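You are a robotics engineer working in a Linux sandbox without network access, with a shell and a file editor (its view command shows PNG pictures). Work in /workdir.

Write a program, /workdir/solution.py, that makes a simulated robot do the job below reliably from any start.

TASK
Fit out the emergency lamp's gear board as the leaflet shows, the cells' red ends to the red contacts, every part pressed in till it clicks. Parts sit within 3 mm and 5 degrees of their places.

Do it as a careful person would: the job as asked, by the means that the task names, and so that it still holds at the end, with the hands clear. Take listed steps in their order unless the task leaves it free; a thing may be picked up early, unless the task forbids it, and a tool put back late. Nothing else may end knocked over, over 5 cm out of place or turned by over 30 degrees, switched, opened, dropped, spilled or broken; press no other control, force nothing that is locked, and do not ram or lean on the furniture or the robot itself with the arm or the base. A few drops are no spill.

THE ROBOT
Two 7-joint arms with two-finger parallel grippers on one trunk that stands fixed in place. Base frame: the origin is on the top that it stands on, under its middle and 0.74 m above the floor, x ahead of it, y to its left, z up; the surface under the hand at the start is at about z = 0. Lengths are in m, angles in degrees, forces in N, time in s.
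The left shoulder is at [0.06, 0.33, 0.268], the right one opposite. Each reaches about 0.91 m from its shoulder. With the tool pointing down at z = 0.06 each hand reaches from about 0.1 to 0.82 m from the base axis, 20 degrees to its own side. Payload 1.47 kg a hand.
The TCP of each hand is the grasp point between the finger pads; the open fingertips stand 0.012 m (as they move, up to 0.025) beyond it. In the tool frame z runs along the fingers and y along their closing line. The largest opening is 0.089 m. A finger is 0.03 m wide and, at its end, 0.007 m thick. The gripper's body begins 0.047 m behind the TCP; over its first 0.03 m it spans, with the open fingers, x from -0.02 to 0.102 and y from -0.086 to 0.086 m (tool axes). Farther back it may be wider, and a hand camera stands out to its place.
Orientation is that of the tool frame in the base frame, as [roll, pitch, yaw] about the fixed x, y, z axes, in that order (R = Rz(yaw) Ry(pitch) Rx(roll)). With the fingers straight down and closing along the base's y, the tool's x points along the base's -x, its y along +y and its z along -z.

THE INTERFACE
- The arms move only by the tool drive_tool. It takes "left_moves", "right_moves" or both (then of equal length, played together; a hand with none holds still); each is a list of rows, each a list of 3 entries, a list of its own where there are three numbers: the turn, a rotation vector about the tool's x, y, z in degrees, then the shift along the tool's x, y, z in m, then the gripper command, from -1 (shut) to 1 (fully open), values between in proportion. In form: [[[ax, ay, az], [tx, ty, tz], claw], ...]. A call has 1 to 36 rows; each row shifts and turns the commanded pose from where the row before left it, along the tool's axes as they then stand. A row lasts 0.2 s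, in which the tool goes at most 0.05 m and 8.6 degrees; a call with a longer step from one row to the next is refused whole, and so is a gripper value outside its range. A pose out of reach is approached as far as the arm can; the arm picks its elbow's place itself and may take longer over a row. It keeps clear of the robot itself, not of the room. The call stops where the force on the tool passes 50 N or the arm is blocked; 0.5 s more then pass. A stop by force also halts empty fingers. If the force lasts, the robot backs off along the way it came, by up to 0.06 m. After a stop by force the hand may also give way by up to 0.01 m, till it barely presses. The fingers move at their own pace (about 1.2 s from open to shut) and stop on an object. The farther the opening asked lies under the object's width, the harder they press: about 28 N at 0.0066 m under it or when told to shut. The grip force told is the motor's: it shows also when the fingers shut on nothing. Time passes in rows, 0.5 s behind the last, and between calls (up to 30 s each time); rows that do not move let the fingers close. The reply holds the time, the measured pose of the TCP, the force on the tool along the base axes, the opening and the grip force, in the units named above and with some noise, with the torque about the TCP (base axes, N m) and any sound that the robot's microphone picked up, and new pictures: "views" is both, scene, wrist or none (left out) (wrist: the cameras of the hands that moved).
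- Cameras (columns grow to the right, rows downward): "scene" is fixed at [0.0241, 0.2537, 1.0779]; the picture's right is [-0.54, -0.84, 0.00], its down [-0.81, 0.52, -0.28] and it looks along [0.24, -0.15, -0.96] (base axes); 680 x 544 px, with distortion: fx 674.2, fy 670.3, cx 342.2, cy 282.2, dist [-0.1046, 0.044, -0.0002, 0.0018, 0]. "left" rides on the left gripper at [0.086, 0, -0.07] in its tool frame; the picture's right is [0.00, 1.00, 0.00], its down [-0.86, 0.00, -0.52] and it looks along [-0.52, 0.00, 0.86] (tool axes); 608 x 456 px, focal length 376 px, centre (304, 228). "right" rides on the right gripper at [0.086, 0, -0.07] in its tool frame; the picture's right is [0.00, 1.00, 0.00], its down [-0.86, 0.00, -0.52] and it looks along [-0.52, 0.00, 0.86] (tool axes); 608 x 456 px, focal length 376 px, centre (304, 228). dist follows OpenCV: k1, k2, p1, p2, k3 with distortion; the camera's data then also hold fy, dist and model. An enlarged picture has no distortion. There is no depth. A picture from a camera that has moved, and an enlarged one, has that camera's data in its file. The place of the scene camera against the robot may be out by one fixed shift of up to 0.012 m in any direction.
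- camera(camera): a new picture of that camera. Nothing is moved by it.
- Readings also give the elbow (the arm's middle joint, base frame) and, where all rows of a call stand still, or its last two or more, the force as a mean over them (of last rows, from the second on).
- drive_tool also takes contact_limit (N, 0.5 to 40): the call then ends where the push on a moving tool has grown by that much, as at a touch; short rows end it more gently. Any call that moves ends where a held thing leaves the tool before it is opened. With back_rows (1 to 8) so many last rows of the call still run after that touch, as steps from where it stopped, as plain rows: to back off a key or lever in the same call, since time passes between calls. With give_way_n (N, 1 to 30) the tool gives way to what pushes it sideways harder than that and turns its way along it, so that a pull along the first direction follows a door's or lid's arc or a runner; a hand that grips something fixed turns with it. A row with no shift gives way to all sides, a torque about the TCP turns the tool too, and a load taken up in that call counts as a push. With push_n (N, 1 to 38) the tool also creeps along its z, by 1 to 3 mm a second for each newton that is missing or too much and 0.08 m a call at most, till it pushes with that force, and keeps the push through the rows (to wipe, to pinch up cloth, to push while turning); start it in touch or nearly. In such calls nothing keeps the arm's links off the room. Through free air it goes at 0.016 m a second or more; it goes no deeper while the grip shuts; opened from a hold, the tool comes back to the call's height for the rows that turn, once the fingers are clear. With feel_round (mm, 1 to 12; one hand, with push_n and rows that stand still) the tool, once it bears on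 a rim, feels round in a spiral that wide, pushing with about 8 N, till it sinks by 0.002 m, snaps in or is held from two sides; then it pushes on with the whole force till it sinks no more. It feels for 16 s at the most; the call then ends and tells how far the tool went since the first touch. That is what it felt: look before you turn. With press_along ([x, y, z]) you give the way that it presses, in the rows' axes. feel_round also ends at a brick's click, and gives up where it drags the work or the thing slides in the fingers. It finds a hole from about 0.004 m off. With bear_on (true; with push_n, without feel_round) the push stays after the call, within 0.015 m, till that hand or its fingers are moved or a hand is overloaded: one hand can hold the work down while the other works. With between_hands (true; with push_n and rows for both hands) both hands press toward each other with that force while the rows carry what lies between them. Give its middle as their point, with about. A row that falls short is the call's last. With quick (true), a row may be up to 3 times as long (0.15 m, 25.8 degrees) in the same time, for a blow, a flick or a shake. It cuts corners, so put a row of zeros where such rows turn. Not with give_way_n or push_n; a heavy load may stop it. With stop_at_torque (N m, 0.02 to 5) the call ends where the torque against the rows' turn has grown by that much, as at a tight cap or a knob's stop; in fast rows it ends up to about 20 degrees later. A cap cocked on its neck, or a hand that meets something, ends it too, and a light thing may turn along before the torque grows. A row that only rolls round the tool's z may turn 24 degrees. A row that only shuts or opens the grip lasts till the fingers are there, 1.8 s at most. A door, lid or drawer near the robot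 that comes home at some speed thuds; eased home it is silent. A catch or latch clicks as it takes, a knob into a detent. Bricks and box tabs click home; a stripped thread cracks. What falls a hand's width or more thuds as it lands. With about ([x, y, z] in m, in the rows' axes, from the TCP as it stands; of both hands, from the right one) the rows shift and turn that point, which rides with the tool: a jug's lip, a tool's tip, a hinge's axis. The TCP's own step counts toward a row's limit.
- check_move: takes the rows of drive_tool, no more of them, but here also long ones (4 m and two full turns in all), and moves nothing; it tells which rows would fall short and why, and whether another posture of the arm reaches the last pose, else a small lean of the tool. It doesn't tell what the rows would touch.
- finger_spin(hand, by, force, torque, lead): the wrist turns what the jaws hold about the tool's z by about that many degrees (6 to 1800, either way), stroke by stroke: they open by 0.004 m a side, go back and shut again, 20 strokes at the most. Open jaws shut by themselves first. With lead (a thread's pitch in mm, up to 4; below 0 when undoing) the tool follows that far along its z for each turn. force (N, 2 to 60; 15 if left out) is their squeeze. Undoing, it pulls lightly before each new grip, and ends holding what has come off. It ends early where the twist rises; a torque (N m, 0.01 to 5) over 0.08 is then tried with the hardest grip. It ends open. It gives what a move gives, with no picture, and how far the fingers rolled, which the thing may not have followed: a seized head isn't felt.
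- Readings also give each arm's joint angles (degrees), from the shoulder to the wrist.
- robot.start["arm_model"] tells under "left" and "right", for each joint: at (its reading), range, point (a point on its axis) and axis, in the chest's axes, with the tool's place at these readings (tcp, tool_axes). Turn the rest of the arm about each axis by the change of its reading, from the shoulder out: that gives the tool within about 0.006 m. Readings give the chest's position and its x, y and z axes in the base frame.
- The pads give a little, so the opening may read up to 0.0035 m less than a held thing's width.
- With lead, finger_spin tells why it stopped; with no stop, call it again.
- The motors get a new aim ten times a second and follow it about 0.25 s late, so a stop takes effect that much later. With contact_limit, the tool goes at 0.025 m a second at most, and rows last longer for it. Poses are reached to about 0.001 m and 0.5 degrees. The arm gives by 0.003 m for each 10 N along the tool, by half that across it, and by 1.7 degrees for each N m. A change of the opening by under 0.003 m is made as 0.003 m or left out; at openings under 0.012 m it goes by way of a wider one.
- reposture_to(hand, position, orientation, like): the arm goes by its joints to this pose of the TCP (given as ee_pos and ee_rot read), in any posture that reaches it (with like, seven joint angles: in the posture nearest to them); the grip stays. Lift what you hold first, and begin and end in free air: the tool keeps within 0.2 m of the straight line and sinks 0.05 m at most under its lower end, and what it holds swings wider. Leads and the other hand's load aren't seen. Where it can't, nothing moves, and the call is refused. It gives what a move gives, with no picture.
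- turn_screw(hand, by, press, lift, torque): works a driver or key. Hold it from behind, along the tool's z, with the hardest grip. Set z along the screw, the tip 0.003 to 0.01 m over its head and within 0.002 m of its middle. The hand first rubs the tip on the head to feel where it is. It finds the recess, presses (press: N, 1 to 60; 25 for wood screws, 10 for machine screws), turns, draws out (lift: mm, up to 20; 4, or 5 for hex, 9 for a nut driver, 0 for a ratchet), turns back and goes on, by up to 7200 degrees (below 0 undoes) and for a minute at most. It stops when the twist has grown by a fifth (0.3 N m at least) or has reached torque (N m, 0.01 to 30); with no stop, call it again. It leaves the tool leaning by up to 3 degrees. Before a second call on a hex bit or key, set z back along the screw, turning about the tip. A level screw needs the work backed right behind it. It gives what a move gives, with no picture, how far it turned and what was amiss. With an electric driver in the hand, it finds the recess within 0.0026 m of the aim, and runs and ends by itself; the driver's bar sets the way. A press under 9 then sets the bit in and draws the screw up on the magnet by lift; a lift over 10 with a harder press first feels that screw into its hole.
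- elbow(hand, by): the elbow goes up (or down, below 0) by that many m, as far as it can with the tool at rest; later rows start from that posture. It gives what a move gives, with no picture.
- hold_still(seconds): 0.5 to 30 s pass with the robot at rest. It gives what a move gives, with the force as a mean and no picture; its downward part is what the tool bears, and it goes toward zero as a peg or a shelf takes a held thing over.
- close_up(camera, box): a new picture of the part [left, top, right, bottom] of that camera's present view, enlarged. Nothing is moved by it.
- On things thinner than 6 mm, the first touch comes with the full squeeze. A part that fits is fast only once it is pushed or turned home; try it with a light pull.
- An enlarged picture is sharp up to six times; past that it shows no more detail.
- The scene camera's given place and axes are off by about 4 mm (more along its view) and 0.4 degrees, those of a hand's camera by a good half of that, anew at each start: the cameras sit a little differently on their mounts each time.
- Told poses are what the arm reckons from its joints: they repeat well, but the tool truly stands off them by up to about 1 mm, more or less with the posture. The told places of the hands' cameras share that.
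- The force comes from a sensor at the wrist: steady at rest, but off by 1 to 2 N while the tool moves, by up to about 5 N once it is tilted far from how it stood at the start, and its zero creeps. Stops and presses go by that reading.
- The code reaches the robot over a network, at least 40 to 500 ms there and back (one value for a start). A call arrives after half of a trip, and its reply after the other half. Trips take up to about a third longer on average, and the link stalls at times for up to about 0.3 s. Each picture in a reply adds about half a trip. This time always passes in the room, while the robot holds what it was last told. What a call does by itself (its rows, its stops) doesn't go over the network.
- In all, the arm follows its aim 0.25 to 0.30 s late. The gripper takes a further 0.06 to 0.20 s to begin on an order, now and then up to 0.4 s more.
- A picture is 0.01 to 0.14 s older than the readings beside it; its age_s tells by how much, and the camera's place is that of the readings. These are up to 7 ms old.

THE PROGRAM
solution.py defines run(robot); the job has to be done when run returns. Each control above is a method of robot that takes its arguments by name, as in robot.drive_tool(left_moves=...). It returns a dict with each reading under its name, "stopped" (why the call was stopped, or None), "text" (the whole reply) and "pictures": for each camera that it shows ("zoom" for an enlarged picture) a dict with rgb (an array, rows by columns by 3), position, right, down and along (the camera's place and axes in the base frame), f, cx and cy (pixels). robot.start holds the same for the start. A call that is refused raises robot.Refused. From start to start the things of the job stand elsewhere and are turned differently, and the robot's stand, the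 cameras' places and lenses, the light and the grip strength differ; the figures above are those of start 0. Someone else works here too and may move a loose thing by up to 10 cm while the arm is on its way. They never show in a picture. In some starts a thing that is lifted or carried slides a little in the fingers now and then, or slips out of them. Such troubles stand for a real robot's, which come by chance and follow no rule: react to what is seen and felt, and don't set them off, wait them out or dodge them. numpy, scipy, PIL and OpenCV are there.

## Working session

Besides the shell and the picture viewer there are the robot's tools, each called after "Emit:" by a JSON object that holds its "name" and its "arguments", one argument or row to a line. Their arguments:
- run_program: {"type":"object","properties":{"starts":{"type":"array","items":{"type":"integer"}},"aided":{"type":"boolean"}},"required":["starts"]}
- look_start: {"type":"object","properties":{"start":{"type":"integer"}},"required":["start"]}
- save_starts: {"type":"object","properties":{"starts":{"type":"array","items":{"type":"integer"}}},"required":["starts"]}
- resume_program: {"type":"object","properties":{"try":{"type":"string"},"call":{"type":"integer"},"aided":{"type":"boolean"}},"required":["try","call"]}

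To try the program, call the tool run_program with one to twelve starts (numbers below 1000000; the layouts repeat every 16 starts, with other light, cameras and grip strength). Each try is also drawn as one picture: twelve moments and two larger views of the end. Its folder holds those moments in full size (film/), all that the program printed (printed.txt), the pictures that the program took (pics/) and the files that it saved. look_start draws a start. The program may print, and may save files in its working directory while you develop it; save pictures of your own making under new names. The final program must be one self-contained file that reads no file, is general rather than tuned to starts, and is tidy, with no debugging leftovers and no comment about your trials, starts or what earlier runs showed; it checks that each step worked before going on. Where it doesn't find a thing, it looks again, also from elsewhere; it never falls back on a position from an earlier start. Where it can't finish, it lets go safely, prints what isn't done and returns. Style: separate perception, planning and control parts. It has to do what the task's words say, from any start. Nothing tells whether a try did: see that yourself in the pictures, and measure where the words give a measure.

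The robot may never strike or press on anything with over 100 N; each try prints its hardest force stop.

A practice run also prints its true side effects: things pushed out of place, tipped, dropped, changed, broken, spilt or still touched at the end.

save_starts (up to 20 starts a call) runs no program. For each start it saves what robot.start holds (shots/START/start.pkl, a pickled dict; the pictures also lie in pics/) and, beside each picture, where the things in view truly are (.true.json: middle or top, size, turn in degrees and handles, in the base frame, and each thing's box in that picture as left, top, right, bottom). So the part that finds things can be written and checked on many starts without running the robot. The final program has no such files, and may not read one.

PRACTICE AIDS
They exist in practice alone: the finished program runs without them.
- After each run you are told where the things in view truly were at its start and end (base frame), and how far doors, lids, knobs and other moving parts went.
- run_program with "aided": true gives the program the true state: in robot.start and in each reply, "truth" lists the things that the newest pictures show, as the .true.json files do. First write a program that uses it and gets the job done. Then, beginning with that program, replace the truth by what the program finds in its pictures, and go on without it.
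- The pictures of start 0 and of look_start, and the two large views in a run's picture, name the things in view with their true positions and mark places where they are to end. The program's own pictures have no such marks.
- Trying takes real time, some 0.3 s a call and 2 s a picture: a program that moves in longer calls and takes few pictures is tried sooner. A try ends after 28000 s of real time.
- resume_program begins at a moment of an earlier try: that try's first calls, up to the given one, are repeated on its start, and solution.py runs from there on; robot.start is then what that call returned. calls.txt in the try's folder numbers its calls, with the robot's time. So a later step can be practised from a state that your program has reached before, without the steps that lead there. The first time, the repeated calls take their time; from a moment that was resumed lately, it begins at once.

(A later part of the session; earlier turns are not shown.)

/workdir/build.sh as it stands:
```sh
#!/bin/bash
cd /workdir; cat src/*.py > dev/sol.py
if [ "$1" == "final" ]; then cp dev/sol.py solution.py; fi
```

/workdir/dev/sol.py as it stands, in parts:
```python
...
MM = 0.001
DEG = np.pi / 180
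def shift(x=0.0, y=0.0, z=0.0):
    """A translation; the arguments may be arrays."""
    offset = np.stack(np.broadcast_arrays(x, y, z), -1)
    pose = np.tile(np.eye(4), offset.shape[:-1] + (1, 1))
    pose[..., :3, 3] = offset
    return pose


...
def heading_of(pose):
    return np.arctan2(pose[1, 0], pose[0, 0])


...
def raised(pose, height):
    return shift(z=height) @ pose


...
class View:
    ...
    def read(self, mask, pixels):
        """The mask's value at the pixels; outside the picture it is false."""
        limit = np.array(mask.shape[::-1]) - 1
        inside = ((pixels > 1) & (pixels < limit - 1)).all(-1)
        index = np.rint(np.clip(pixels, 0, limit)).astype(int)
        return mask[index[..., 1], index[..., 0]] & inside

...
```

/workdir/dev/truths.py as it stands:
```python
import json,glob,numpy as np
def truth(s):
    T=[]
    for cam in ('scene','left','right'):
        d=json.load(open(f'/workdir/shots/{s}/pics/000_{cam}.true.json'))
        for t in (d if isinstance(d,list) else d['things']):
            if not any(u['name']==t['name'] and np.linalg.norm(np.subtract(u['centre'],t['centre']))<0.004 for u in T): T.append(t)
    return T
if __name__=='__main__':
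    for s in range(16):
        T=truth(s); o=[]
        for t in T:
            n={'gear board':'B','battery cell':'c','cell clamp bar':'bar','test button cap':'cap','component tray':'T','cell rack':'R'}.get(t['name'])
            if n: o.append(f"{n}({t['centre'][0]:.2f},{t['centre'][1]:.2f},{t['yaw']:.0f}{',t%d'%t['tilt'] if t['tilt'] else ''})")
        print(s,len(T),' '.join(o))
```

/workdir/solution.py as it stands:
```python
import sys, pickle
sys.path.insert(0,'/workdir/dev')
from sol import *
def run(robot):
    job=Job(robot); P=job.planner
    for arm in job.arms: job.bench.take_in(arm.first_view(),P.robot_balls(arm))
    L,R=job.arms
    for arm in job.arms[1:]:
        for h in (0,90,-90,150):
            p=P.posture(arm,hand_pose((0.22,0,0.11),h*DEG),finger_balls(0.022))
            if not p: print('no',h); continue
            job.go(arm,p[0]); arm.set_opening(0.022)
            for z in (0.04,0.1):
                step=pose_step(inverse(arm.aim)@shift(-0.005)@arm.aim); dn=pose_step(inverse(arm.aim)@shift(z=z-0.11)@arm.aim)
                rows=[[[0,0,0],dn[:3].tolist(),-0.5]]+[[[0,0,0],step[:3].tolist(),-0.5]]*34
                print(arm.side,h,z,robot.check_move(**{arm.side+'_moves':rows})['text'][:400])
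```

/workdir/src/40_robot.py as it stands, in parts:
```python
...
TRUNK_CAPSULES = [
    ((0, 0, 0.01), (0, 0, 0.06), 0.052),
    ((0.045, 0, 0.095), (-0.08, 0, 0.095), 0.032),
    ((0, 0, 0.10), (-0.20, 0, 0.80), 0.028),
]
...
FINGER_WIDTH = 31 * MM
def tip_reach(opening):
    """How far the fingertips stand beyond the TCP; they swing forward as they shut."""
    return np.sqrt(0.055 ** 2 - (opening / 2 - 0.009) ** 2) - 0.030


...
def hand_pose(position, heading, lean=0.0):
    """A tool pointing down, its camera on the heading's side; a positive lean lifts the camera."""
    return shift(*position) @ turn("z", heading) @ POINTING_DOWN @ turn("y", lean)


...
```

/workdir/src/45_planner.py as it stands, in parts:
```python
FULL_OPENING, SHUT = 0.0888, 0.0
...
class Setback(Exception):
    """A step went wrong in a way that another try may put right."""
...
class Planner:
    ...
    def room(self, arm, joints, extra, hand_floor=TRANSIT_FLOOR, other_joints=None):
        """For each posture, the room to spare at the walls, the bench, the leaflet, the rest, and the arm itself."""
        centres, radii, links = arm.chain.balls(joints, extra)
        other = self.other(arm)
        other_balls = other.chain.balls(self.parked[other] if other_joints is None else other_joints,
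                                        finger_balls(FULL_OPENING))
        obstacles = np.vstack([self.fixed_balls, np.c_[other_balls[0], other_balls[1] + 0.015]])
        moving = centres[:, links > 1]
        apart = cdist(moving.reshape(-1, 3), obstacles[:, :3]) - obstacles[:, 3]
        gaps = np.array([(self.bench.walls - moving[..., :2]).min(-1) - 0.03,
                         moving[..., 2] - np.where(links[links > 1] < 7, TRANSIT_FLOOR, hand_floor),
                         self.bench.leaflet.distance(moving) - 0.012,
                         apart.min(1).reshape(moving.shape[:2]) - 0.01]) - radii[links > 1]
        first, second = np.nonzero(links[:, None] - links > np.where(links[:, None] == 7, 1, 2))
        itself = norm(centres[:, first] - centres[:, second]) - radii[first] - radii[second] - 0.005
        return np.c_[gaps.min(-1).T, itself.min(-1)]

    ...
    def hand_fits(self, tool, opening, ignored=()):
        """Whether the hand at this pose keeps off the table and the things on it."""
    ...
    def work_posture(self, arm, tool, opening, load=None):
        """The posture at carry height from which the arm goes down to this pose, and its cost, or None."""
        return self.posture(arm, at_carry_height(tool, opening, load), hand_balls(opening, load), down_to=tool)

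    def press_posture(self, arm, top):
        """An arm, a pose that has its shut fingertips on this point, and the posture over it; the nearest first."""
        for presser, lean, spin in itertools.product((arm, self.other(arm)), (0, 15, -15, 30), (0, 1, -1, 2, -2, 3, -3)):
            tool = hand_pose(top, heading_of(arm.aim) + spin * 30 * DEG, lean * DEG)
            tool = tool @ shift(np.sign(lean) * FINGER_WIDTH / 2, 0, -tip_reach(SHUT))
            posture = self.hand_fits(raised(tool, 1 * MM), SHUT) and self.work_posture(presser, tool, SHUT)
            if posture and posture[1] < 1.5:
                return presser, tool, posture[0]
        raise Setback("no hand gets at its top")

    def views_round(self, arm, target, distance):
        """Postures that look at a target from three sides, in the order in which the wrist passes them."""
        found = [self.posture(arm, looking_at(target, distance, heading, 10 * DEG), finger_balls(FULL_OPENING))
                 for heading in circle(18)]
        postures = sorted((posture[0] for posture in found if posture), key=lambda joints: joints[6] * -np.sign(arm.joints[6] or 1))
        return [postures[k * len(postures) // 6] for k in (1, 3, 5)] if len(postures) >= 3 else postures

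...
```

Emit:
{"name": "run_program", "arguments": {
  "starts": [14],
  "aided": true
}}

```text
start 14: the program ran to its end; ended at 32 s after 18 calls; force stops 0; side effects: none; picture: runs/018_start14/film.png
truly, at the start (base frame, m): gear board middle [0.38, 0.031, 0.022], turned -96.0 degrees; charger module middle [0.394, -0.312, 0.019], turned -92.0 degrees; plug-in relay middle [0.399, -0.197, 0.019], turned -91.0 degrees; plug-in relay middle [0.323, -0.334, 0.019], turned -94.0 degrees; mains fuse middle [0.33, -0.2, 0.016], turned -90.0 degrees; battery fuse middle [0.26, -0.27, 0.016], turned -95.0 degrees; narrow terminal block middle [0.255, -0.333, 0.015], turned -88.0 degrees; medium terminal block middle [0.326, -0.268, 0.015], turned -97.0 degrees; wide terminal block middle [0.261, -0.198, 0.015], turned -87.0 degrees; battery cell middle [0.47, 0.228, 0.009], turned -12.0 degrees; battery cell middle [0.076, 0.187, 0.009], turned -67.0 degrees; battery cell middle [0.176, 0.024, 0.009], turned -2.0 degrees; cell clamp bar middle [0.471, 0.34, 0.005], turned -93.0 degrees; test button cap middle [0.306, 0.433, 0.007], turned 9.0 degrees; leaflet middle [0.608, -0.036, 0.133], turned -90.0 degrees; component tray middle [0.326, -0.264, 0.006], turned -92.0 degrees
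truly, at the end (base frame, m): gear board middle [0.38, 0.031, 0.022], turned -96.0 degrees; plug-in relay middle [0.399, -0.197, 0.019], turned -91.0 degrees; mains fuse middle [0.33, -0.2, 0.016], turned -90.0 degrees; battery fuse middle [0.26, -0.27, 0.016], turned -95.0 degrees; medium terminal block middle [0.326, -0.268, 0.015], turned -97.0 degrees; wide terminal block middle [0.261, -0.198, 0.015], turned -87.0 degrees; battery cell middle [0.47, 0.228, 0.009], turned -12.0 degrees; battery cell middle [0.076, 0.187, 0.009], turned -67.0 degrees; battery cell middle [0.176, 0.024, 0.009], turned -2.0 degrees; cell clamp bar middle [0.471, 0.34, 0.005], turned -93.0 degrees; test button cap middle [0.306, 0.433, 0.007], turned 9.0 degrees; cell rack middle [0.31, 0.265, 0.005], turned -90.0 degrees; component tray middle [0.326, -0.264, 0.006], turned -92.0 degrees; leaflet middle [0.608, -0.036, 0.133], turned -90.0 degrees
right 0 0.04 right hand would fall short: row 32, 33, 34, 35 (row 32: the arm would meet the robot's body; short by 0.004 m and 0.0 degrees; no clear posture reaches the last pose from here)
right 0 0.1 right hand would fall short: row 35 (row 35: the arm would meet the robot's body; short by 0.003 m and 0.0 degrees; no clear posture reaches the last pose from here; it does with the tool turned by [30.0, 0.0, 0.0] degrees about the base axes)
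right 90 0.04 right hand would fall short: row 27, 28, 29, 30, 31, 32, 33, 34, 35 (row 27: the arm would meet the robot's body; short by 0.006 m and 0.0 degrees; no clear posture reaches the last pose from here)
right 90 0.1 right hand would fall short: row 32, 33, 34, 35 (row 32: the arm would meet the robot's body; short by 0.005 m and 0.0 degrees; no clear posture reaches the last pose from here)
right -90 0.04 right hand would fall short: row 27, 28, 29, 30, 31, 32, 33, 34, 35 (row 27: the arm would meet the robot's body; short by 0.006 m and 0.0 degrees; no clear posture reaches the last pose from here)
right -90 0.1 right hand would fall short: row 32, 33, 34, 35 (row 32: the arm would meet the robot's body; short by 0.005 m and 0.0 degrees; no clear posture reaches the last pose from here)
right 150 0.04 right hand would fall short: row 31, 32, 33, 34, 35 (row 31: the arm would meet the robot's body; short by 0.004 m and 0.0 degrees; no clear posture reaches the last pose from here)
right 150 0.1 right hand would fall short: row 35 (row 35: the arm would meet the robot's body; short by 0.004 m and 0.0 degrees; no clear posture reaches the last pose from here)
```

```bash
cd /workdir && python - <<'EOF'
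import re
p='src/40_robot.py'; s=open(p).read()
s=s.replace('''    ((0, 0, 0.01), (0, 0, 0.06), 0.052),
    ((0.045, 0, 0.095), (-0.08, 0, 0.095), 0.032),
    ((0, 0, 0.10), (-0.20, 0, 0.80), 0.028),''','''    ((0, 0, 0.0), (0, 0, 0.035), 0.054),
    ((0.048, 0.015, 0.068), (-0.11, 0.015, 0.068), 0.020),
    ((0.048, -0.015, 0.068), (-0.11, -0.015, 0.068), 0.020),
    ((0, 0, 0.08), (-0.20, 0, 0.80), 0.028),''')
open(p,'w').write(s)
p='src/45_planner.py'; s=open(p).read()
s=s.replace("other_balls[1] + 0.015]","other_balls[1] + 0.02]").replace("apart.min(1).reshape(moving.shape[:2]) - 0.01])","apart.min(1).reshape(moving.shape[:2]) - 0.005])")
old=s[s.index("    def press_posture"):s.index("    def views_round")]
new='''    def press_posture(self, arm, top):
        """An arm, a pose that has its shut fingertips on this point, and the posture over it; the nearest first."""
        options = [(2 * (presser is not arm) + abs(lean) / 8 + abs(spin) / 90, presser, lean * DEG, spin * DEG)
                   for presser in self.arms for lean in (0, 15, -15, 30) for spin in range(-150, 181, 30)]
        best, choice = np.inf, None
        for cost, presser, lean, spin in sorted(options, key=lambda option: option[0]):
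            tool = hand_pose(top, heading_of(arm.aim) + spin, lean) @ shift(np.sign(lean) * FINGER_WIDTH / 2, 0, -tip_reach(SHUT))
            posture = cost + 1 < best and self.hand_fits(raised(tool, 1 * MM), SHUT) and self.work_posture(presser, tool, SHUT)
            if posture and cost + posture[1] < best:
                best, choice = cost + posture[1], (presser, tool, posture[0])
        if choice is None:
            raise Setback("no hand gets at its top")
        return choice

'''
s=s.replace(old,new)
open(p,'w').write(s)
EOF
./build.sh && cd dev && time python t8.py $(seq 1 15) 2>&1 | grep -v -E "lean    0 gcost (0.5|1.3|1.7|2.1) cost [0-3]|park" | cut -c1-200 | sed 's/\[(.*//'
```

```text
start 1 0.8 [0.68 0.64] True None 
   relay      right seat True lean  -15 gcost 1.5 cost 3.8 op 14 t 0.5 0.0 routes 1 2 [ 68  -2 -33 141 -16  51 -40] [139  17 -55 133  34  25 152]
      press right 15.0 29.99999999999999
   relay      left  seat True lean  -30 gcost 2.5 cost 4.1 op 14 t 0.6 0.0 routes 1 1 [ 46  34  23 108  11  15 138] [ 54 -30  25 166   2  70 -22]
      press left 15.0 59.99999999999998
   battery fu right seat True lean    0 gcost 0.8 cost 3.1 op 14 t 0.2 0.0 routes 1 1 [ 64 -62 -46 176 -45  64 -22] [ 77  15   1 122   0  43  -8]
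   button cap left  seat True lean  -15 gcost 3.7 cost 5.0 op 14 t 0.5 0.0 routes 1 1 [-31 -45   7 174  -1  64 -22] [ 29 -47  29 173  18  66 -26]
      press left 15.0 29.99999999999999
   narrow ter left  seat True lean   15 gcost 1.5 cost 3.0 op 14 t 0.2 0.0 routes 1 1 [ 67  32   7 101   0  33 -16] [ 33 -36  23 169   4  56 134]
      press left 15.0 0.0
start 2 1.0 [0.72 0.53] True None 
      press right 0.0 90.0
start 3 1.0 [0.66 0.5 ] True None 
   cell       right seat False lean  -30 gcost 3.7 cost 7.2 op 14 t 2.6 0.0 routes 1 2 [60 54 25 63  0 89 42] [56 44 -1 74 -2 92 -4]
      staged [0.35  0.075 0.009]
   battery fu left  seat True lean  -15 gcost 1.5 cost 2.7 op 14 t 0.1 0.0 routes 1 1 [ 69  53   9  65   4  52 134] [ 61  11   0 124  -1  59  -2]
      press left 15.0 0.0
   narrow ter right seat True lean   15 gcost 1.5 cost 4.1 op 14 t 0.2 0.6 routes 1 3 [-19 -64 -51 176 -33  68 -98] [-38  14  91 145  -2  29 -62]
start 4 0.9 [0.73 0.54] True gear board     [342.2  59.9   1. ] yaw -88.3 tilt 0.4 trust 0.75 
   button cap left  seat True lean   45 gcost 5.7 cost 9.6 op 14 t 2.0 0.1 routes 2 1 [ 130   61 -102  161   34   96  132] [114  46 -55 105  -1  72 122]
start 5 0.9 [0.65 0.5 ] True None 
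   battery fu left  seat True lean    0 gcost 1.1 cost 3.2 op 14 t 0.1 0.0 routes 1 1 [80 64 -1 40  1 76 -2] [ 46  -2  12 143   1  38 -40]
      press left 15.0 0.0
   wide termi left  seat True lean  -15 gcost 3.5 cost 5.0 op 14 t 0.9 0.0 routes 1 1 [62 44 18 80  4 58 90] [ 18  14  32 125   4  55  40]
   narrow ter right seat True lean  -15 gcost 1.5 cost 2.8 op 14 t 0.2 0.0 routes 1 1 [-35 -37 -13 171  -1  59  30] [ 75  16 -18 118  -2  60 -24]
start 6 1.2 [0.72 0.56] True None 
   cell       left  seat True lean  -15 gcost 1.6 cost 5.0 op 14 t 0.4 0.0 routes 1 1 [128 -68 -45 176 -50  85 -24] [-22 -24  59 154   9  45 -74]
start 7 0.9 [0.725 0.5  ] True None 
   cell       right seat True lean  -15 gcost 1.6 cost 4.1 op 14 t 0.2 0.0 routes 1 1 [68 37 11 86  1 70 32] [  1   0  49 140  17  49  48]
   clamp bar  left  seat True lean    0 gcost 1.1 cost 3.2 op 14 t 0.1 0.0 routes 2 1 [-19 -25   0 165   0  39  10] [ 38  -3  19 145   2  38 -44]
      press left 15.0 0.0
   narrow ter left  seat True lean   15 gcost 1.5 cost 2.4 op 14 t 0.1 0.0 routes 1 2 [ 72  52   6  66   2  49 -28] [ 76  20 -25 120  -4  30  46]
start 8 0.8 [0.675 0.575] False None 
start 9 0.8 [0.725 0.5  ] True None 
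   narrow ter right seat True lean  -15 gcost 1.5 cost 3.4 op 14 t 0.3 0.0 routes 1 2 [ 49 -51 -24 175 -27  70 -12] [ 33  14  45 128   6  47  66]
start 10 0.6 [0.73 0.5 ] True None []
   relay      left  seat True lean  -15 gcost 1.5 cost 3.5 op 14 t 0.2 0.0 routes 1 1 [ 75  51  -2  67  11  49 148] [ 62 -16  10 155  -1  55 -12]
      press left 0.0 -90.0
   battery fu left  seat True lean    0 gcost 1.1 cost 3.6 op 14 t 0.2 0.0 routes 1 1 [ 79  43   0  77   0  60 -22] [ 64 -17   0 159   0  38 -20]
   narrow ter right seat True lean  -30 gcost 3.1 cost 4.8 op 14 t 0.5 1.1 routes 1 3 [-48 -45 -13 176   9  72  34] [-27  19  86 153  -1   2 140]
start 11 0.8 [0.73 0.5 ] True None 
   cell       left  seat True lean   15 gcost 1.6 cost 4.7 op 14 t 0.4 0.0 routes 1 1 [-45 -33  22 167   6  58 148] [ 67   9   9 136   4  21 -14]
   relay      right seat True lean    0 gcost 0.8 cost 3.6 op 14 t 0.3 0.0 routes 1 1 [-28 -24  -2 165  -1  39  48] [ 91  -9 -11 152  -3  37 -12]
start 12 1.1 [0.725 0.5  ] True None 
   battery fu left  seat True lean   15 gcost 1.5 cost 3.0 op 14 t 0.2 0.1 routes 1 2 [ 72  47   5  75   0  44 -12] [118   5 -48 136  -9  52 140]
   button cap left  seat False lean   60 gcost 6.2 cost 9.3 op 14 t 2.7 0.0 routes 2 1 [139  16 -82 152   9  86 166] [113  50 -51 104 -12  78 128]
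      staged [0.35  0.    0.007]
start 13 1.6 [0.725 0.565] True None 
   cell       left  seat True lean  -30 gcost 3.1 cost 5.1 op 14 t 0.5 0.0 routes 1 1 [ 44 -41  45 167  17  75 -32] [ 71  30 -13  99  -3  80 -18]
start 14 1.1 [0.72  0.515] True gear board     [381.7  33.9  -3.4] yaw -96.2 tilt 0.3 trust 0.99 
   cell       right seat True lean  -15 gcost 1.6 cost 4.6 op 14 t 0.4 0.0 routes 1 1 [ 88  12  -1 131  16  25 140] [ 43  17   8 124  13  28 136]
start 15 1.4 [0.725 0.725] True None 
   cell       left  seat False lean    0 gcost 0.5 cost 6.3 op 14 t 6.6 0.0 routes 1 1 [-13  -3  -4 145   0  38 -98] [  53    3   -7  138    1   39 -104]
      staged [0.35  0.025 0.009]
   cell       left  seat True lean  -30 gcost 5.0 cost 6.2 op 14 t 5.6 1.4 routes 3 3 [ 66  29 -89 147  -2  33 -86] [ 67 -19   8 160  -2  68  -8]
      press left 15.0 -29.99999999999999
   clamp bar  left  seat True lean    0 gcost 0.8 cost 3.0 op 14 t 0.1 0.0 routes 1 1 [-62 -40   1 175   1  45 -78] [ 97 -54 -36 177 -34  57  12]
real	2m27.786s
user	2m28.907s
sys	0m1.285s
```

```bash
cd /workdir && ./build.sh final
```

```text
(no output)
```

Emit:
{"name": "run_program", "arguments": {
  "starts": [14],
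  "aided": true
}}

```text
start 14: the program crashed; ended at 84 s after 45 calls; force stops 0; side effects: none; picture: runs/019_start14/film.png
truly, at the start (base frame, m): gear board middle [0.38, 0.031, 0.022], turned -96.0 degrees; charger module middle [0.394, -0.312, 0.019], turned -92.0 degrees; plug-in relay middle [0.399, -0.197, 0.019], turned -91.0 degrees; plug-in relay middle [0.323, -0.334, 0.019], turned -94.0 degrees; mains fuse middle [0.33, -0.2, 0.016], turned -90.0 degrees; battery fuse middle [0.26, -0.27, 0.016], turned -95.0 degrees; narrow terminal block middle [0.255, -0.333, 0.015], turned -88.0 degrees; medium terminal block middle [0.326, -0.268, 0.015], turned -97.0 degrees; wide terminal block middle [0.261, -0.198, 0.015], turned -87.0 degrees; battery cell middle [0.47, 0.228, 0.009], turned -12.0 degrees; battery cell middle [0.076, 0.187, 0.009], turned -67.0 degrees; battery cell middle [0.176, 0.024, 0.009], turned -2.0 degrees; cell clamp bar middle [0.471, 0.34, 0.005], turned -93.0 degrees; test button cap middle [0.306, 0.433, 0.007], turned 9.0 degrees; leaflet middle [0.608, -0.036, 0.133], turned -90.0 degrees; component tray middle [0.326, -0.264, 0.006], turned -92.0 degrees
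truly, at the end (base frame, m): gear board middle [0.38, 0.032, 0.022], turned -96.0 degrees; charger module middle [0.394, -0.312, 0.019], turned -92.0 degrees; plug-in relay middle [0.399, -0.197, 0.019], turned -91.0 degrees; plug-in relay middle [0.323, -0.334, 0.019], turned -94.0 degrees; mains fuse middle [0.33, -0.2, 0.016], turned -90.0 degrees; battery fuse middle [0.26, -0.27, 0.016], turned -95.0 degrees; narrow terminal block middle [0.255, -0.333, 0.015], turned -88.0 degrees; medium terminal block middle [0.326, -0.268, 0.015], turned -97.0 degrees; wide terminal block middle [0.261, -0.198, 0.015], turned -87.0 degrees; battery cell middle [0.47, 0.228, 0.009], turned -12.0 degrees; battery cell middle [0.076, 0.187, 0.009], turned -67.0 degrees; battery cell middle [0.419, 0.103, 0.03], turned -96.0 degrees; cell clamp bar middle [0.471, 0.34, 0.005], turned -93.0 degrees; test button cap middle [0.306, 0.433, 0.007], turned 9.0 degrees; cell rack middle [0.31, 0.265, 0.005], turned -90.0 degrees; leaflet middle [0.608, -0.036, 0.133], turned -90.0 degrees
   mount [ 0.1   1.17 -3.42 -0.23 -0.03 -0.01]
   pick left [176.1  24.   10. ] -2 0 0.9 lean 0 cost 2.3 True
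   low look 0.97 [-0.2 -0.1 -0.5 -0.   0.  -0. ]
   load 0.98 [0.1 0.1 0.2 0.  0.1 0. ]
   load 0.98 [-0.1  0.  -0.1  0.   0.   0. ]
   board 0.97 [-0.  -0.2 -0.  -0.  -0.  -0. ]
   touch 7.1 [0.4 0. ] [-0.5  0.6  0.8] 0
   top 6.2 [-0.1  0.9  0.1] 0
Traceback (most recent call last):
  File "solution.py", line 1794, in run
    Job(robot).run()
    ~~~~~~~~~~~~~~^^
  File "solution.py", line 1553, in run
    if not self.do_step(seat):
           ~~~~~~~~~~~~^^^^^^
  File "solution.py", line 1568, in do_step
    self.press_home(self.placed_by, seat)
    ~~~~~~~~~~~~~~~^^^^^^^^^^^^^^^^^^^^^^
  File "solution.py", line 1757, in press_home
    clicked = arm.clicks > clicks or arm.press(36, 10 * MM)
                                     ~~~~~~~~~^^^^^^^^^^^^^
  File "solution.py", line 1478, in press
    step = [0, 0, -3 * MM] + (1.2 * MM * inward if push[2] > 2 else 0) + push * [1, 1, 0] / 5000
           ~~~~~~~~~~~~~~~~^~~~~~~~~~~~~~~~~~~~~~~~~~~~~~~~~~~~~~~~~~~
TypeError: can only concatenate list (not "int") to list
```

```bash
cd /workdir && sed -i 's/step = \[0, 0, -3 \* MM\] + (1.2 \* MM \* inward if push\[2\] > 2 else 0) + push/step = 1.2 * MM * inward * (push[2] > 2) - [0, 0, 3 * MM] + push/' src/50_control.py && ./build.sh final
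```

```text
(no output)
```

Emit:
{"name": "run_program", "arguments": {
  "starts": [14],
  "aided": true
}}

```text
start 14: the program crashed; ended at 621 s after 357 calls; force stops 0; side effects: gear button is still touched; picture: runs/020_start14/film.png
truly, at the start (base frame, m): gear board middle [0.38, 0.031, 0.022], turned -96.0 degrees; charger module middle [0.394, -0.312, 0.019], turned -92.0 degrees; plug-in relay middle [0.399, -0.197, 0.019], turned -91.0 degrees; plug-in relay middle [0.323, -0.334, 0.019], turned -94.0 degrees; mains fuse middle [0.33, -0.2, 0.016], turned -90.0 degrees; battery fuse middle [0.26, -0.27, 0.016], turned -95.0 degrees; narrow terminal block middle [0.255, -0.333, 0.015], turned -88.0 degrees; medium terminal block middle [0.326, -0.268, 0.015], turned -97.0 degrees; wide terminal block middle [0.261, -0.198, 0.015], turned -87.0 degrees; battery cell middle [0.47, 0.228, 0.009], turned -12.0 degrees; battery cell middle [0.076, 0.187, 0.009], turned -67.0 degrees; battery cell middle [0.176, 0.024, 0.009], turned -2.0 degrees; cell clamp bar middle [0.471, 0.34, 0.005], turned -93.0 degrees; test button cap middle [0.306, 0.433, 0.007], turned 9.0 degrees; leaflet middle [0.608, -0.036, 0.133], turned -90.0 degrees; component tray middle [0.326, -0.264, 0.006], turned -92.0 degrees
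truly, at the end (base frame, m): gear board middle [0.379, 0.03, 0.022], turned -96.0 degrees; charger module middle [0.421, 0.013, 0.026], turned -96.0 degrees; plug-in relay middle [0.415, -0.04, 0.026], turned -96.0 degrees; plug-in relay middle [0.412, -0.076, 0.026], turned -96.0 degrees; mains fuse middle [0.379, 0.03, 0.023], turned -96.0 degrees; battery fuse middle [0.374, -0.02, 0.023], turned -96.0 degrees; narrow terminal block middle [0.255, -0.333, 0.015], turned -88.0 degrees; medium terminal block middle [0.326, -0.268, 0.015], turned -97.0 degrees; wide terminal block middle [0.261, -0.198, 0.015], turned -87.0 degrees; battery cell middle [0.356, 0.107, 0.025], turned -96.0 degrees; battery cell middle [0.387, 0.104, 0.024], turned -96.0 degrees; battery cell middle [0.418, 0.101, 0.024], turned -96.0 degrees; cell clamp bar middle [0.387, 0.104, 0.038], turned -96.0 degrees; test button cap middle [0.369, -0.067, 0.038], turned -65.0 degrees; component tray middle [0.326, -0.264, 0.006], turned -92.0 degrees; leaflet middle [0.608, -0.036, 0.133], turned -90.0 degrees
0.   0.   0.2  0.1  0.  -0. ]
   touch 4.3 [0.3 0.1] [0.1 0.  0.2] 5
   load 0.95 [-0. -0.  0. -0. -0. -0.]
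   board 0.95 [-0.2 -0.   0.2  0.   0.   0. ]
   touch 4.1 [ 0.6 -0.3] [-0.3 -0.5  0.7] 5
   load 0.99 [-0.  -0.   0.1 -0.   0.  -0. ]
   board 0.96 [-0.1  0.  -0.   0.   0.   0. ]
   touch 4.1 [ 0.6 -0.2] [0. 0. 0.] 5
   top 0.9 [ 0.  -0.1  0.6] 0
   press 0.2 [-1.7 -1.7  6.1] 0
   press 0.3 [-1.3 -1.4 10.4] 0
   press 0.4 [-1.8 -1.5 14.9] 0
   press 0.4 [-1.5 -1.3 18.8] 0
   press 0.6 [-1.7 -2.9 24. ] 0
   press 1.3 [-1.4 -1.3 26.8] 1
   check 0.97 [ 0.1  0.1  0.   0.3 -0.  -0.3] True
8. mains fuse: clicked into place
   pick left [ 259.1 -270.    16.5] 85 0 0.96 lean 0 cost 0.9 True
   low look 1.0 [ 0.   0.  -0.4 -0.1  0.5 -0. ]
   load 1.0 [-0.1 -0.  -0.  -0.  -0.1  0. ]
   load 0.96 [ 0.2  0.  -0.1  0.   0.3  0. ]
   board 0.97 [ 0.3 -0.1 -0.   0.  -0.  -0.1]
   touch 1.7 [ 0.  -0.2] [-0.2  0.7  1.2] 2
   top 0.9 [-0.5  0.7  1.1] 0
   press 0.2 [-1.7  1.8  5.9] 0
   press 0.4 [-1.3  1.4 10.1] 0
   press 0.5 [-1.   2.1 15.4] 0
   press 1.3 [-1.   1.8 18.2] 1
   check 0.81 [ 0.  -0.   0.  -0.2 -0.1 -0.3] True
9. battery fuse: clicked into place
   pick left [306.4 433.2   8.7] -52 0 0.79 lean 0 cost 2.4 True
   low look 0.76 [-0.  -0.  -0.9 -0.1 -0.1 -0. ]
   load 0.94 [ 0.2 -0.4 -0.2 -0.1 -0.  -0. ]
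   load 0.42 [-0.  -0.1  0.1 -0.1 -0.  -0. ]
Setback with the button cap: it can't be made out in the fingers
Traceback (most recent call last):
  File "solution.py", line 1794, in run
    Job(robot).run()
    ~~~~~~~~~~~~~~^^
  File "solution.py", line 1553, in run
    if not self.do_step(seat):
           ~~~~~~~~~~~~^^^^^^
  File "solution.py", line 1572, in do_step
    self.recover(setback)
    ~~~~~~~~~~~~^^^^^^^^^
  File "solution.py", line 1780, in recover
    raise setback
  File "solution.py", line 1566, in do_step
    self.bring(seat)
    ~~~~~~~~~~^^^^^^
  File "solution.py", line 1647, in bring
    self.put_in(transfer.arm, seat)
    ~~~~~~~~~~~^^^^^^^^^^^^^^^^^^^^
  File "solution.py", line 1721, in put_in
    self.check_load(arm, view)
    ~~~~~~~~~~~~~~~^^^^^^^^^^^
  File "solution.py", line 1703, in check_load
    raise Setback("it can't be made out in the fingers")
<run_path>.Setback: it can't be made out in the fingers
```

```bash
cd /workdir && head -150 runs/020_start14/printed.txt; ls runs/020_start14/pics | head -8;  ls runs/020_start14/pics | wc -l; ls runs/020_start14/pics | tail -8
```

```text
   mount [ 0.16  1.2  -3.5  -0.22 -0.04 -0.02]
   pick left [176.3  23.8   9.8] -2 0 0.9 lean 0 cost 2.4 True
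   low look 0.97 [-0.6  0.  -0.3 -0.  -0.  -0. ]
   load 0.98 [0.1 0.1 0.1 0.  0.1 0. ]
   load 0.98 [-0. -0. -0.  0.  0.  0.]
   board 0.97 [-0.1 -0.1  0.2 -0.   0.   0. ]
   touch 7.0 [ 0.4 -0.1] [-0.1  0.5  0.8] 0
   top 6.4 [-0.2  0.3  0.5] 0
   press 0.9 [-0.1  1.3  4. ] 0
   press 1.4 [0.5 0.2 7. ] 0
   press 4.4 [ 0.  -0.8  7.5] 0
   press 6.7 [ 0.4 -0.5  7.6] 1
   check 0.94 [ 0.2 -0.   0.2  0.  -0.2  0.1] True
1. cell: clicked into place
Setback with the cell: it can't be made out
   mount [-0.9   1.35 -3.35  0.21 -0.21 -0.05]
   pick right [468.1 227.9  10.8] -12 1 0.88 lean 0 cost 2.3 True
   low look 0.96 [-0.1 -0.  -0.8  0.  -0.  -0. ]
   load 0.98 [ 0.1 -0.1 -0.1 -0.   0.2 -0.1]
   load 0.93 [ 0.   0.  -0.1  0.  -0.2 -0.1]
   board 0.95 [-0.1 -0.2 -0.2  0.1 -0.1 -0. ]
   touch 7.5 [0.3 0.2] [-0.2  0.1  0.9] 0
   top 6.4 [-0.2 -0.3  0.5] 0
   press 0.6 [-0.9 -2.3  4.7] 0
   press 0.9 [ 0.2 -0.6  7.1] 0
   press 3.4 [0.8 1.9 6.9] 0
   press 5.6 [0.7 2.6 7.4] 1
   check 0.95 [-0.1 -0.   0.2  0.   0.1 -0.2] True
2. cell: clicked into place
   pick right [ 76.  185.6   9.8] -67 0 0.9 lean -15 cost 4.2 True
   low look 0.95 [ 0.   0.6 -0.2  0.2 -0.   0. ]
   load 0.99 [-0.1 -0.  -0.6  0.   0.1 -0. ]
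   load 0.99 [-0.1  0.  -0.   0.   0.  -0. ]
   board 0.89 [ 0.3  0.   0.2 -0.   0.  -0. ]
   touch 6.5 [0.2 0.1] [ 0.4 -0.7 -0.8] 1
   top 6.0 [ 0.1 -0.2  0.7] 0
   press 0.3 [-0.3 -1.2  4.6] 0
   press 1.0 [ 0.  -0.5  7.1] 0
   press 3.0 [0.2 1.5 7.2] 0
   press 6.0 [0.9 2.6 7.4] 1
   check 0.95 [ 0.2 -0.   0.2 -0.  -0.1 -0. ] True
3. cell: clicked into place
   pick left [470.8 339.2   6.1] 177 1 0.97 lean 0 cost 0.8 True
   low look 1.0 [ 0.3 -0.2 -0.8  0.  -0.2 -0. ]
   load 0.98 [ 0.  -0.  -0.1  0.  -0.3  0.1]
   load 0.97 [0. 0. 0. 0. 0. 0.]
   board 0.87 [ 0.5 -0.3 -0.   0.  -0.   0. ]
   touch 2.0 [0.3 0.2] [0.2 0.6 1.1] 1
   top 0.9 [-0.3  0.7  1.6] 0
   press 1.4 [-5.4  4.3 11.6] 1
   check 1.0 [ 0.1  0.1  0.2 -0.  -0.3  0. ] True
4. clamp bar: clicked into place
   pick right [ 394.1 -311.5   19.8] 88 0 0.93 lean 0 cost 1.1 True
   low look 0.99 [-0.1  0.  -0.5  0.2  0.3  0. ]
   load 0.99 [ 0.2  0.   0.1 -0.  -0.1 -0.1]
   load 0.99 [ 0.2  0.   0.2  0.   0.  -0.1]
   board 0.94 [-0.  -0.  -0.2 -0.1 -0.  -0. ]
   touch 2.2 [0.  0.7] [ 0.  -0.1  0.9] 2
   top 1.8 [ 0.  -0.3  1. ] 0
   press 0.1 [-0.7 -0.1  4.5] 0
   press 0.2 [-1.  -0.9  9.2] 0
   press 0.3 [-1.5 -0.7 14. ] 0
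   press 1.3 [-1.1 -0.7 16.9] 1
   check 0.96 [ 0.3  0.   0.2 -0.2 -0.2 -0.3] True
5. charger module: clicked into place
   pick right [ 398.5 -197.    18.7] 88 1 0.94 lean 0 cost 0.9 True
   low look 1.0 [ 0.4  0.2  0.3 -0.2 -0.2  0.5]
   load 1.0 [-0.   0.   0.1  0.1  0.   0. ]
   load 0.95 [ 0.2  0.   0.2 -0.   0.2 -0. ]
   board 0.88 [-0.2  0.  -0.1 -0.   0.1 -0.1]
   touch 2.0 [0.2 0.4] [0.1 0.  0.9] 3
   top 1.8 [0.1 0.1 1.1] 0
   press 0.1 [-1.9 -1.9  5.8] 0
   press 0.1 [-1.6 -2.8 10.9] 0
   press 0.2 [-2.4 -2.7 15.6] 0
   press 0.3 [-2.2 -1.9 19.7] 0
   press 0.4 [-2.5 -3.  24.7] 0
   press 1.3 [-1.1 -1.4 25.5] 1
   check 1.0 [ 0.2  0.  -0.1  0.1 -0.1 -0.3] True
6. relay: clicked into place
   pick right [ 323.3 -334.9   17.4] 86 1 0.97 lean 0 cost 0.9 True
   low look 1.0 [0.6 0.2 0.8 0.1 0.3 0.2]
   load 1.0 [-0.   0.   0.2  0.   0.2 -0. ]
   load 1.0 [ 0.3  0.   0.3  0.  -0.1 -0. ]
   board 0.87 [-0.2 -0.1 -0.  -0.   0.  -0.1]
   touch 1.3 [0.2 0.2] [0.2 0.  0.5] 4
   top 1.7 [-0.2 -0.2  1.1] 0
   press 0.1 [-0.5 -0.8  5.3] 0
   press 0.2 [-1.5 -0.6 10.7] 0
   press 0.2 [-2.3 -1.4 16.2] 0
   press 0.3 [-2.1 -0.8 20.8] 0
   press 1.2 [-1.2 -0.8 23.8] 1
   check 1.0 [ 0.4 -0.  -0.   0.  -0.  -0.6] True
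7. relay: clicked into place
   pick right [ 330.4 -200.2   15.7] -90 1 0.97 lean 0 cost 0.9 True
   low look 1.0 [-0.   0.1 -0.3 -0.5  0.   0.3]
   load 1.0 [-0.2 -0.   0.1 -0.1  0.1  0. ]
   load 0.96 [ 0.  0. -0. -0. -0. -0.]
   board 0.95 [ 0.   0.   0.2  0.1  0.  -0. ]
   touch 4.3 [0.3 0.1] [0.1 0.  0.2] 5
   load 0.95 [-0. -0.  0. -0. -0. -0.]
   board 0.95 [-0.2 -0.   0.2  0.   0.   0. ]
   touch 4.1 [ 0.6 -0.3] [-0.3 -0.5  0.7] 5
   load 0.99 [-0.  -0.   0.1 -0.   0.  -0. ]
   board 0.96 [-0.1  0.  -0.   0.   0.   0. ]
   touch 4.1 [ 0.6 -0.2] [0. 0. 0.] 5
   top 0.9 [ 0.  -0.1  0.6] 0
   press 0.2 [-1.7 -1.7  6.1] 0
   press 0.3 [-1.3 -1.4 10.4] 0
   press 0.4 [-1.8 -1.5 14.9] 0
   press 0.4 [-1.5 -1.3 18.8] 0
   press 0.6 [-1.7 -2.9 24. ] 0
   press 1.3 [-1.4 -1.3 26.8] 1
   check 0.97 [ 0.1  0.1  0.   0.3 -0.  -0.3] True
8. mains fuse: clicked into place
   pick left [ 259.1 -270.    16.5] 85 0 0.96 lean 0 cost 0.9 True
   low look 1.0 [ 0.   0.  -0.4 -0.1  0.5 -0. ]
   load 1.0 [-0.1 -0.  -0.  -0.  -0.1  0. ]
   load 0.96 [ 0.2  0.  -0.1  0.   0.3  0. ]
   board 0.97 [ 0.3 -0.1 -0.   0.  -0.  -0.1]
   touch 1.7 [ 0.  -0.2] [-0.2  0.7  1.2] 2
   top 0.9 [-0.5  0.7  1.1] 0
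   press 0.2 [-1.7  1.8  5.9] 0
   press 0.4 [-1.3  1.4 10.1] 0
   press 0.5 [-1.   2.1 15.4] 0
   press 1.3 [-1.   1.8 18.2] 1
   check 0.81 [ 0.  -0.   0.  -0.2 -0.1 -0.3] True
9. battery fuse: clicked into place
   pick left [306.4 433.2   8.7] -52 0 0.79 lean 0 cost 2.4 True
   low look 0.76 [-0.  -0.  -0.9 -0.1 -0.1 -0. ]
   load 0.94 [ 0.2 -0.4 -0.2 -0.1 -0.  -0. ]
   load 0.42 [-0.  -0.1  0.1 -0.1 -0.  -0. ]
Setback with the button cap: it can't be made out in the fingers
Traceback (most recent call last):
  File "solution.py", line 1794, in run
    Job(robot).run()
    ~~~~~~~~~~~~~~^^
  File "solution.py", line 1553, in run
    if not self.do_step(seat):
           ~~~~~~~~~~~~^^^^^^
  File "solution.py", line 1572, in do_step
    self.recover(setback)
    ~~~~~~~~~~~~^^^^^^^^^
  File "solution.py", line 1780, in recover
    raise setback
  File "solution.py", line 1566, in do_step
000_left.json
000_left.png
000_right.json
000_right.png
000_scene.json
000_scene.png
005_right.json
005_right.png
130
394_left.json
394_left.png
397_zoom.json
397_zoom.png
402_left.json
402_left.png
405_zoom.json
405_zoom.png
```

View /workdir/runs/020_start14/film.png

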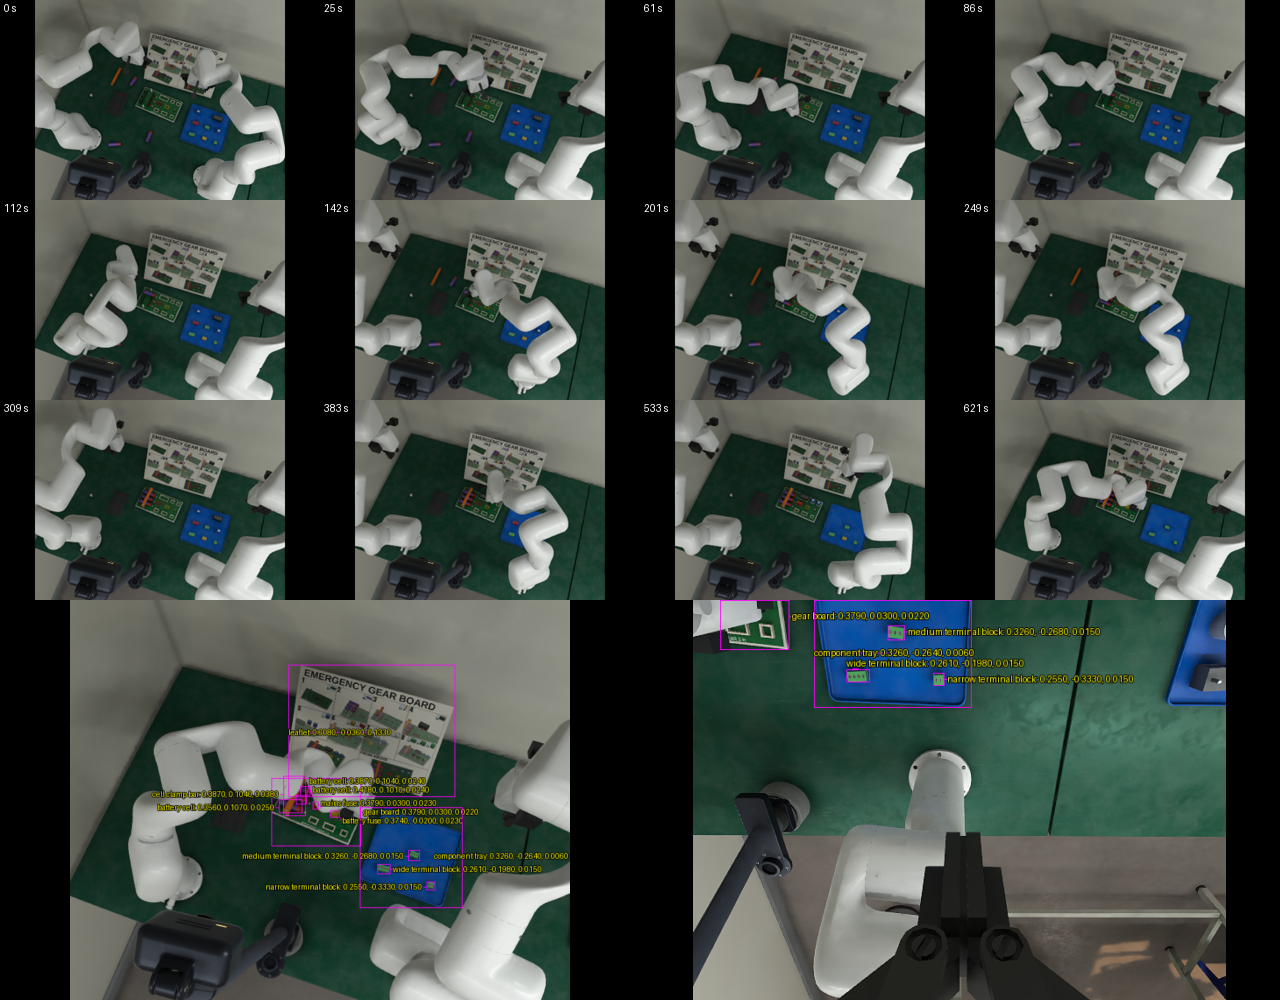

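```bash
cd /workdir && ls runs/020_start14/pics/*.png | xargs -n1 basename | tr '\n' ' '; cat > dev/mont.py <<'EOF'
import sys,cv2,glob,numpy as np
run=glob.glob(f'/workdir/runs/{int(sys.argv[1]):03d}_*')[0]
ims=[]
for n in sys.argv[2:]:
    f=glob.glob(f'{run}/pics/{int(n):03d}_*.png')[0]; im=cv2.resize(cv2.imread(f),(608,456),interpolation=cv2.INTER_AREA); cv2.putText(im,n,(5,20),0,0.7,(255,255,255),2); ims.append(im)
c=3 if len(ims)>4 else 2
while len(ims)%c: ims.append(ims[0]*0)
cv2.imwrite('/workdir/pics/a.png',np.vstack([np.hstack(ims[i:i+c]) for i in range(0,len(ims),c)]))
EOF
python dev/mont.py 20 394 397 402 405
```

```text
000_left.png 000_right.png 000_scene.png 005_right.png 015_left.png 021_left.png 026_left.png 033_left.png 037_zoom.png 043_left.png 047_zoom.png 067_left.png 072_left.png 080_left.png 085_left.png 093_right.png 096_right.png 100_right.png 106_right.png 110_zoom.png 116_right.png 119_zoom.png 138_right.png 142_right.png 146_zoom.png 150_right.png 154_zoom.png 172_right.png 179_left.png 182_zoom.png 188_left.png 191_zoom.png 206_left.png 214_right.png 217_zoom.png 223_right.png 226_zoom.png 243_right.png 247_right.png 250_zoom.png 254_right.png 258_zoom.png 277_right.png 280_right.png 283_zoom.png 288_right.png 291_zoom.png 309_right.png 312_right.png 315_zoom.png 320_right.png 323_zoom.png 327_zoom.png 331_zoom.png 351_right.png 358_left.png 361_zoom.png 365_left.png 368_zoom.png 385_left.png 391_left.png 394_left.png 397_zoom.png 402_left.png 405_zoom.png 
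```

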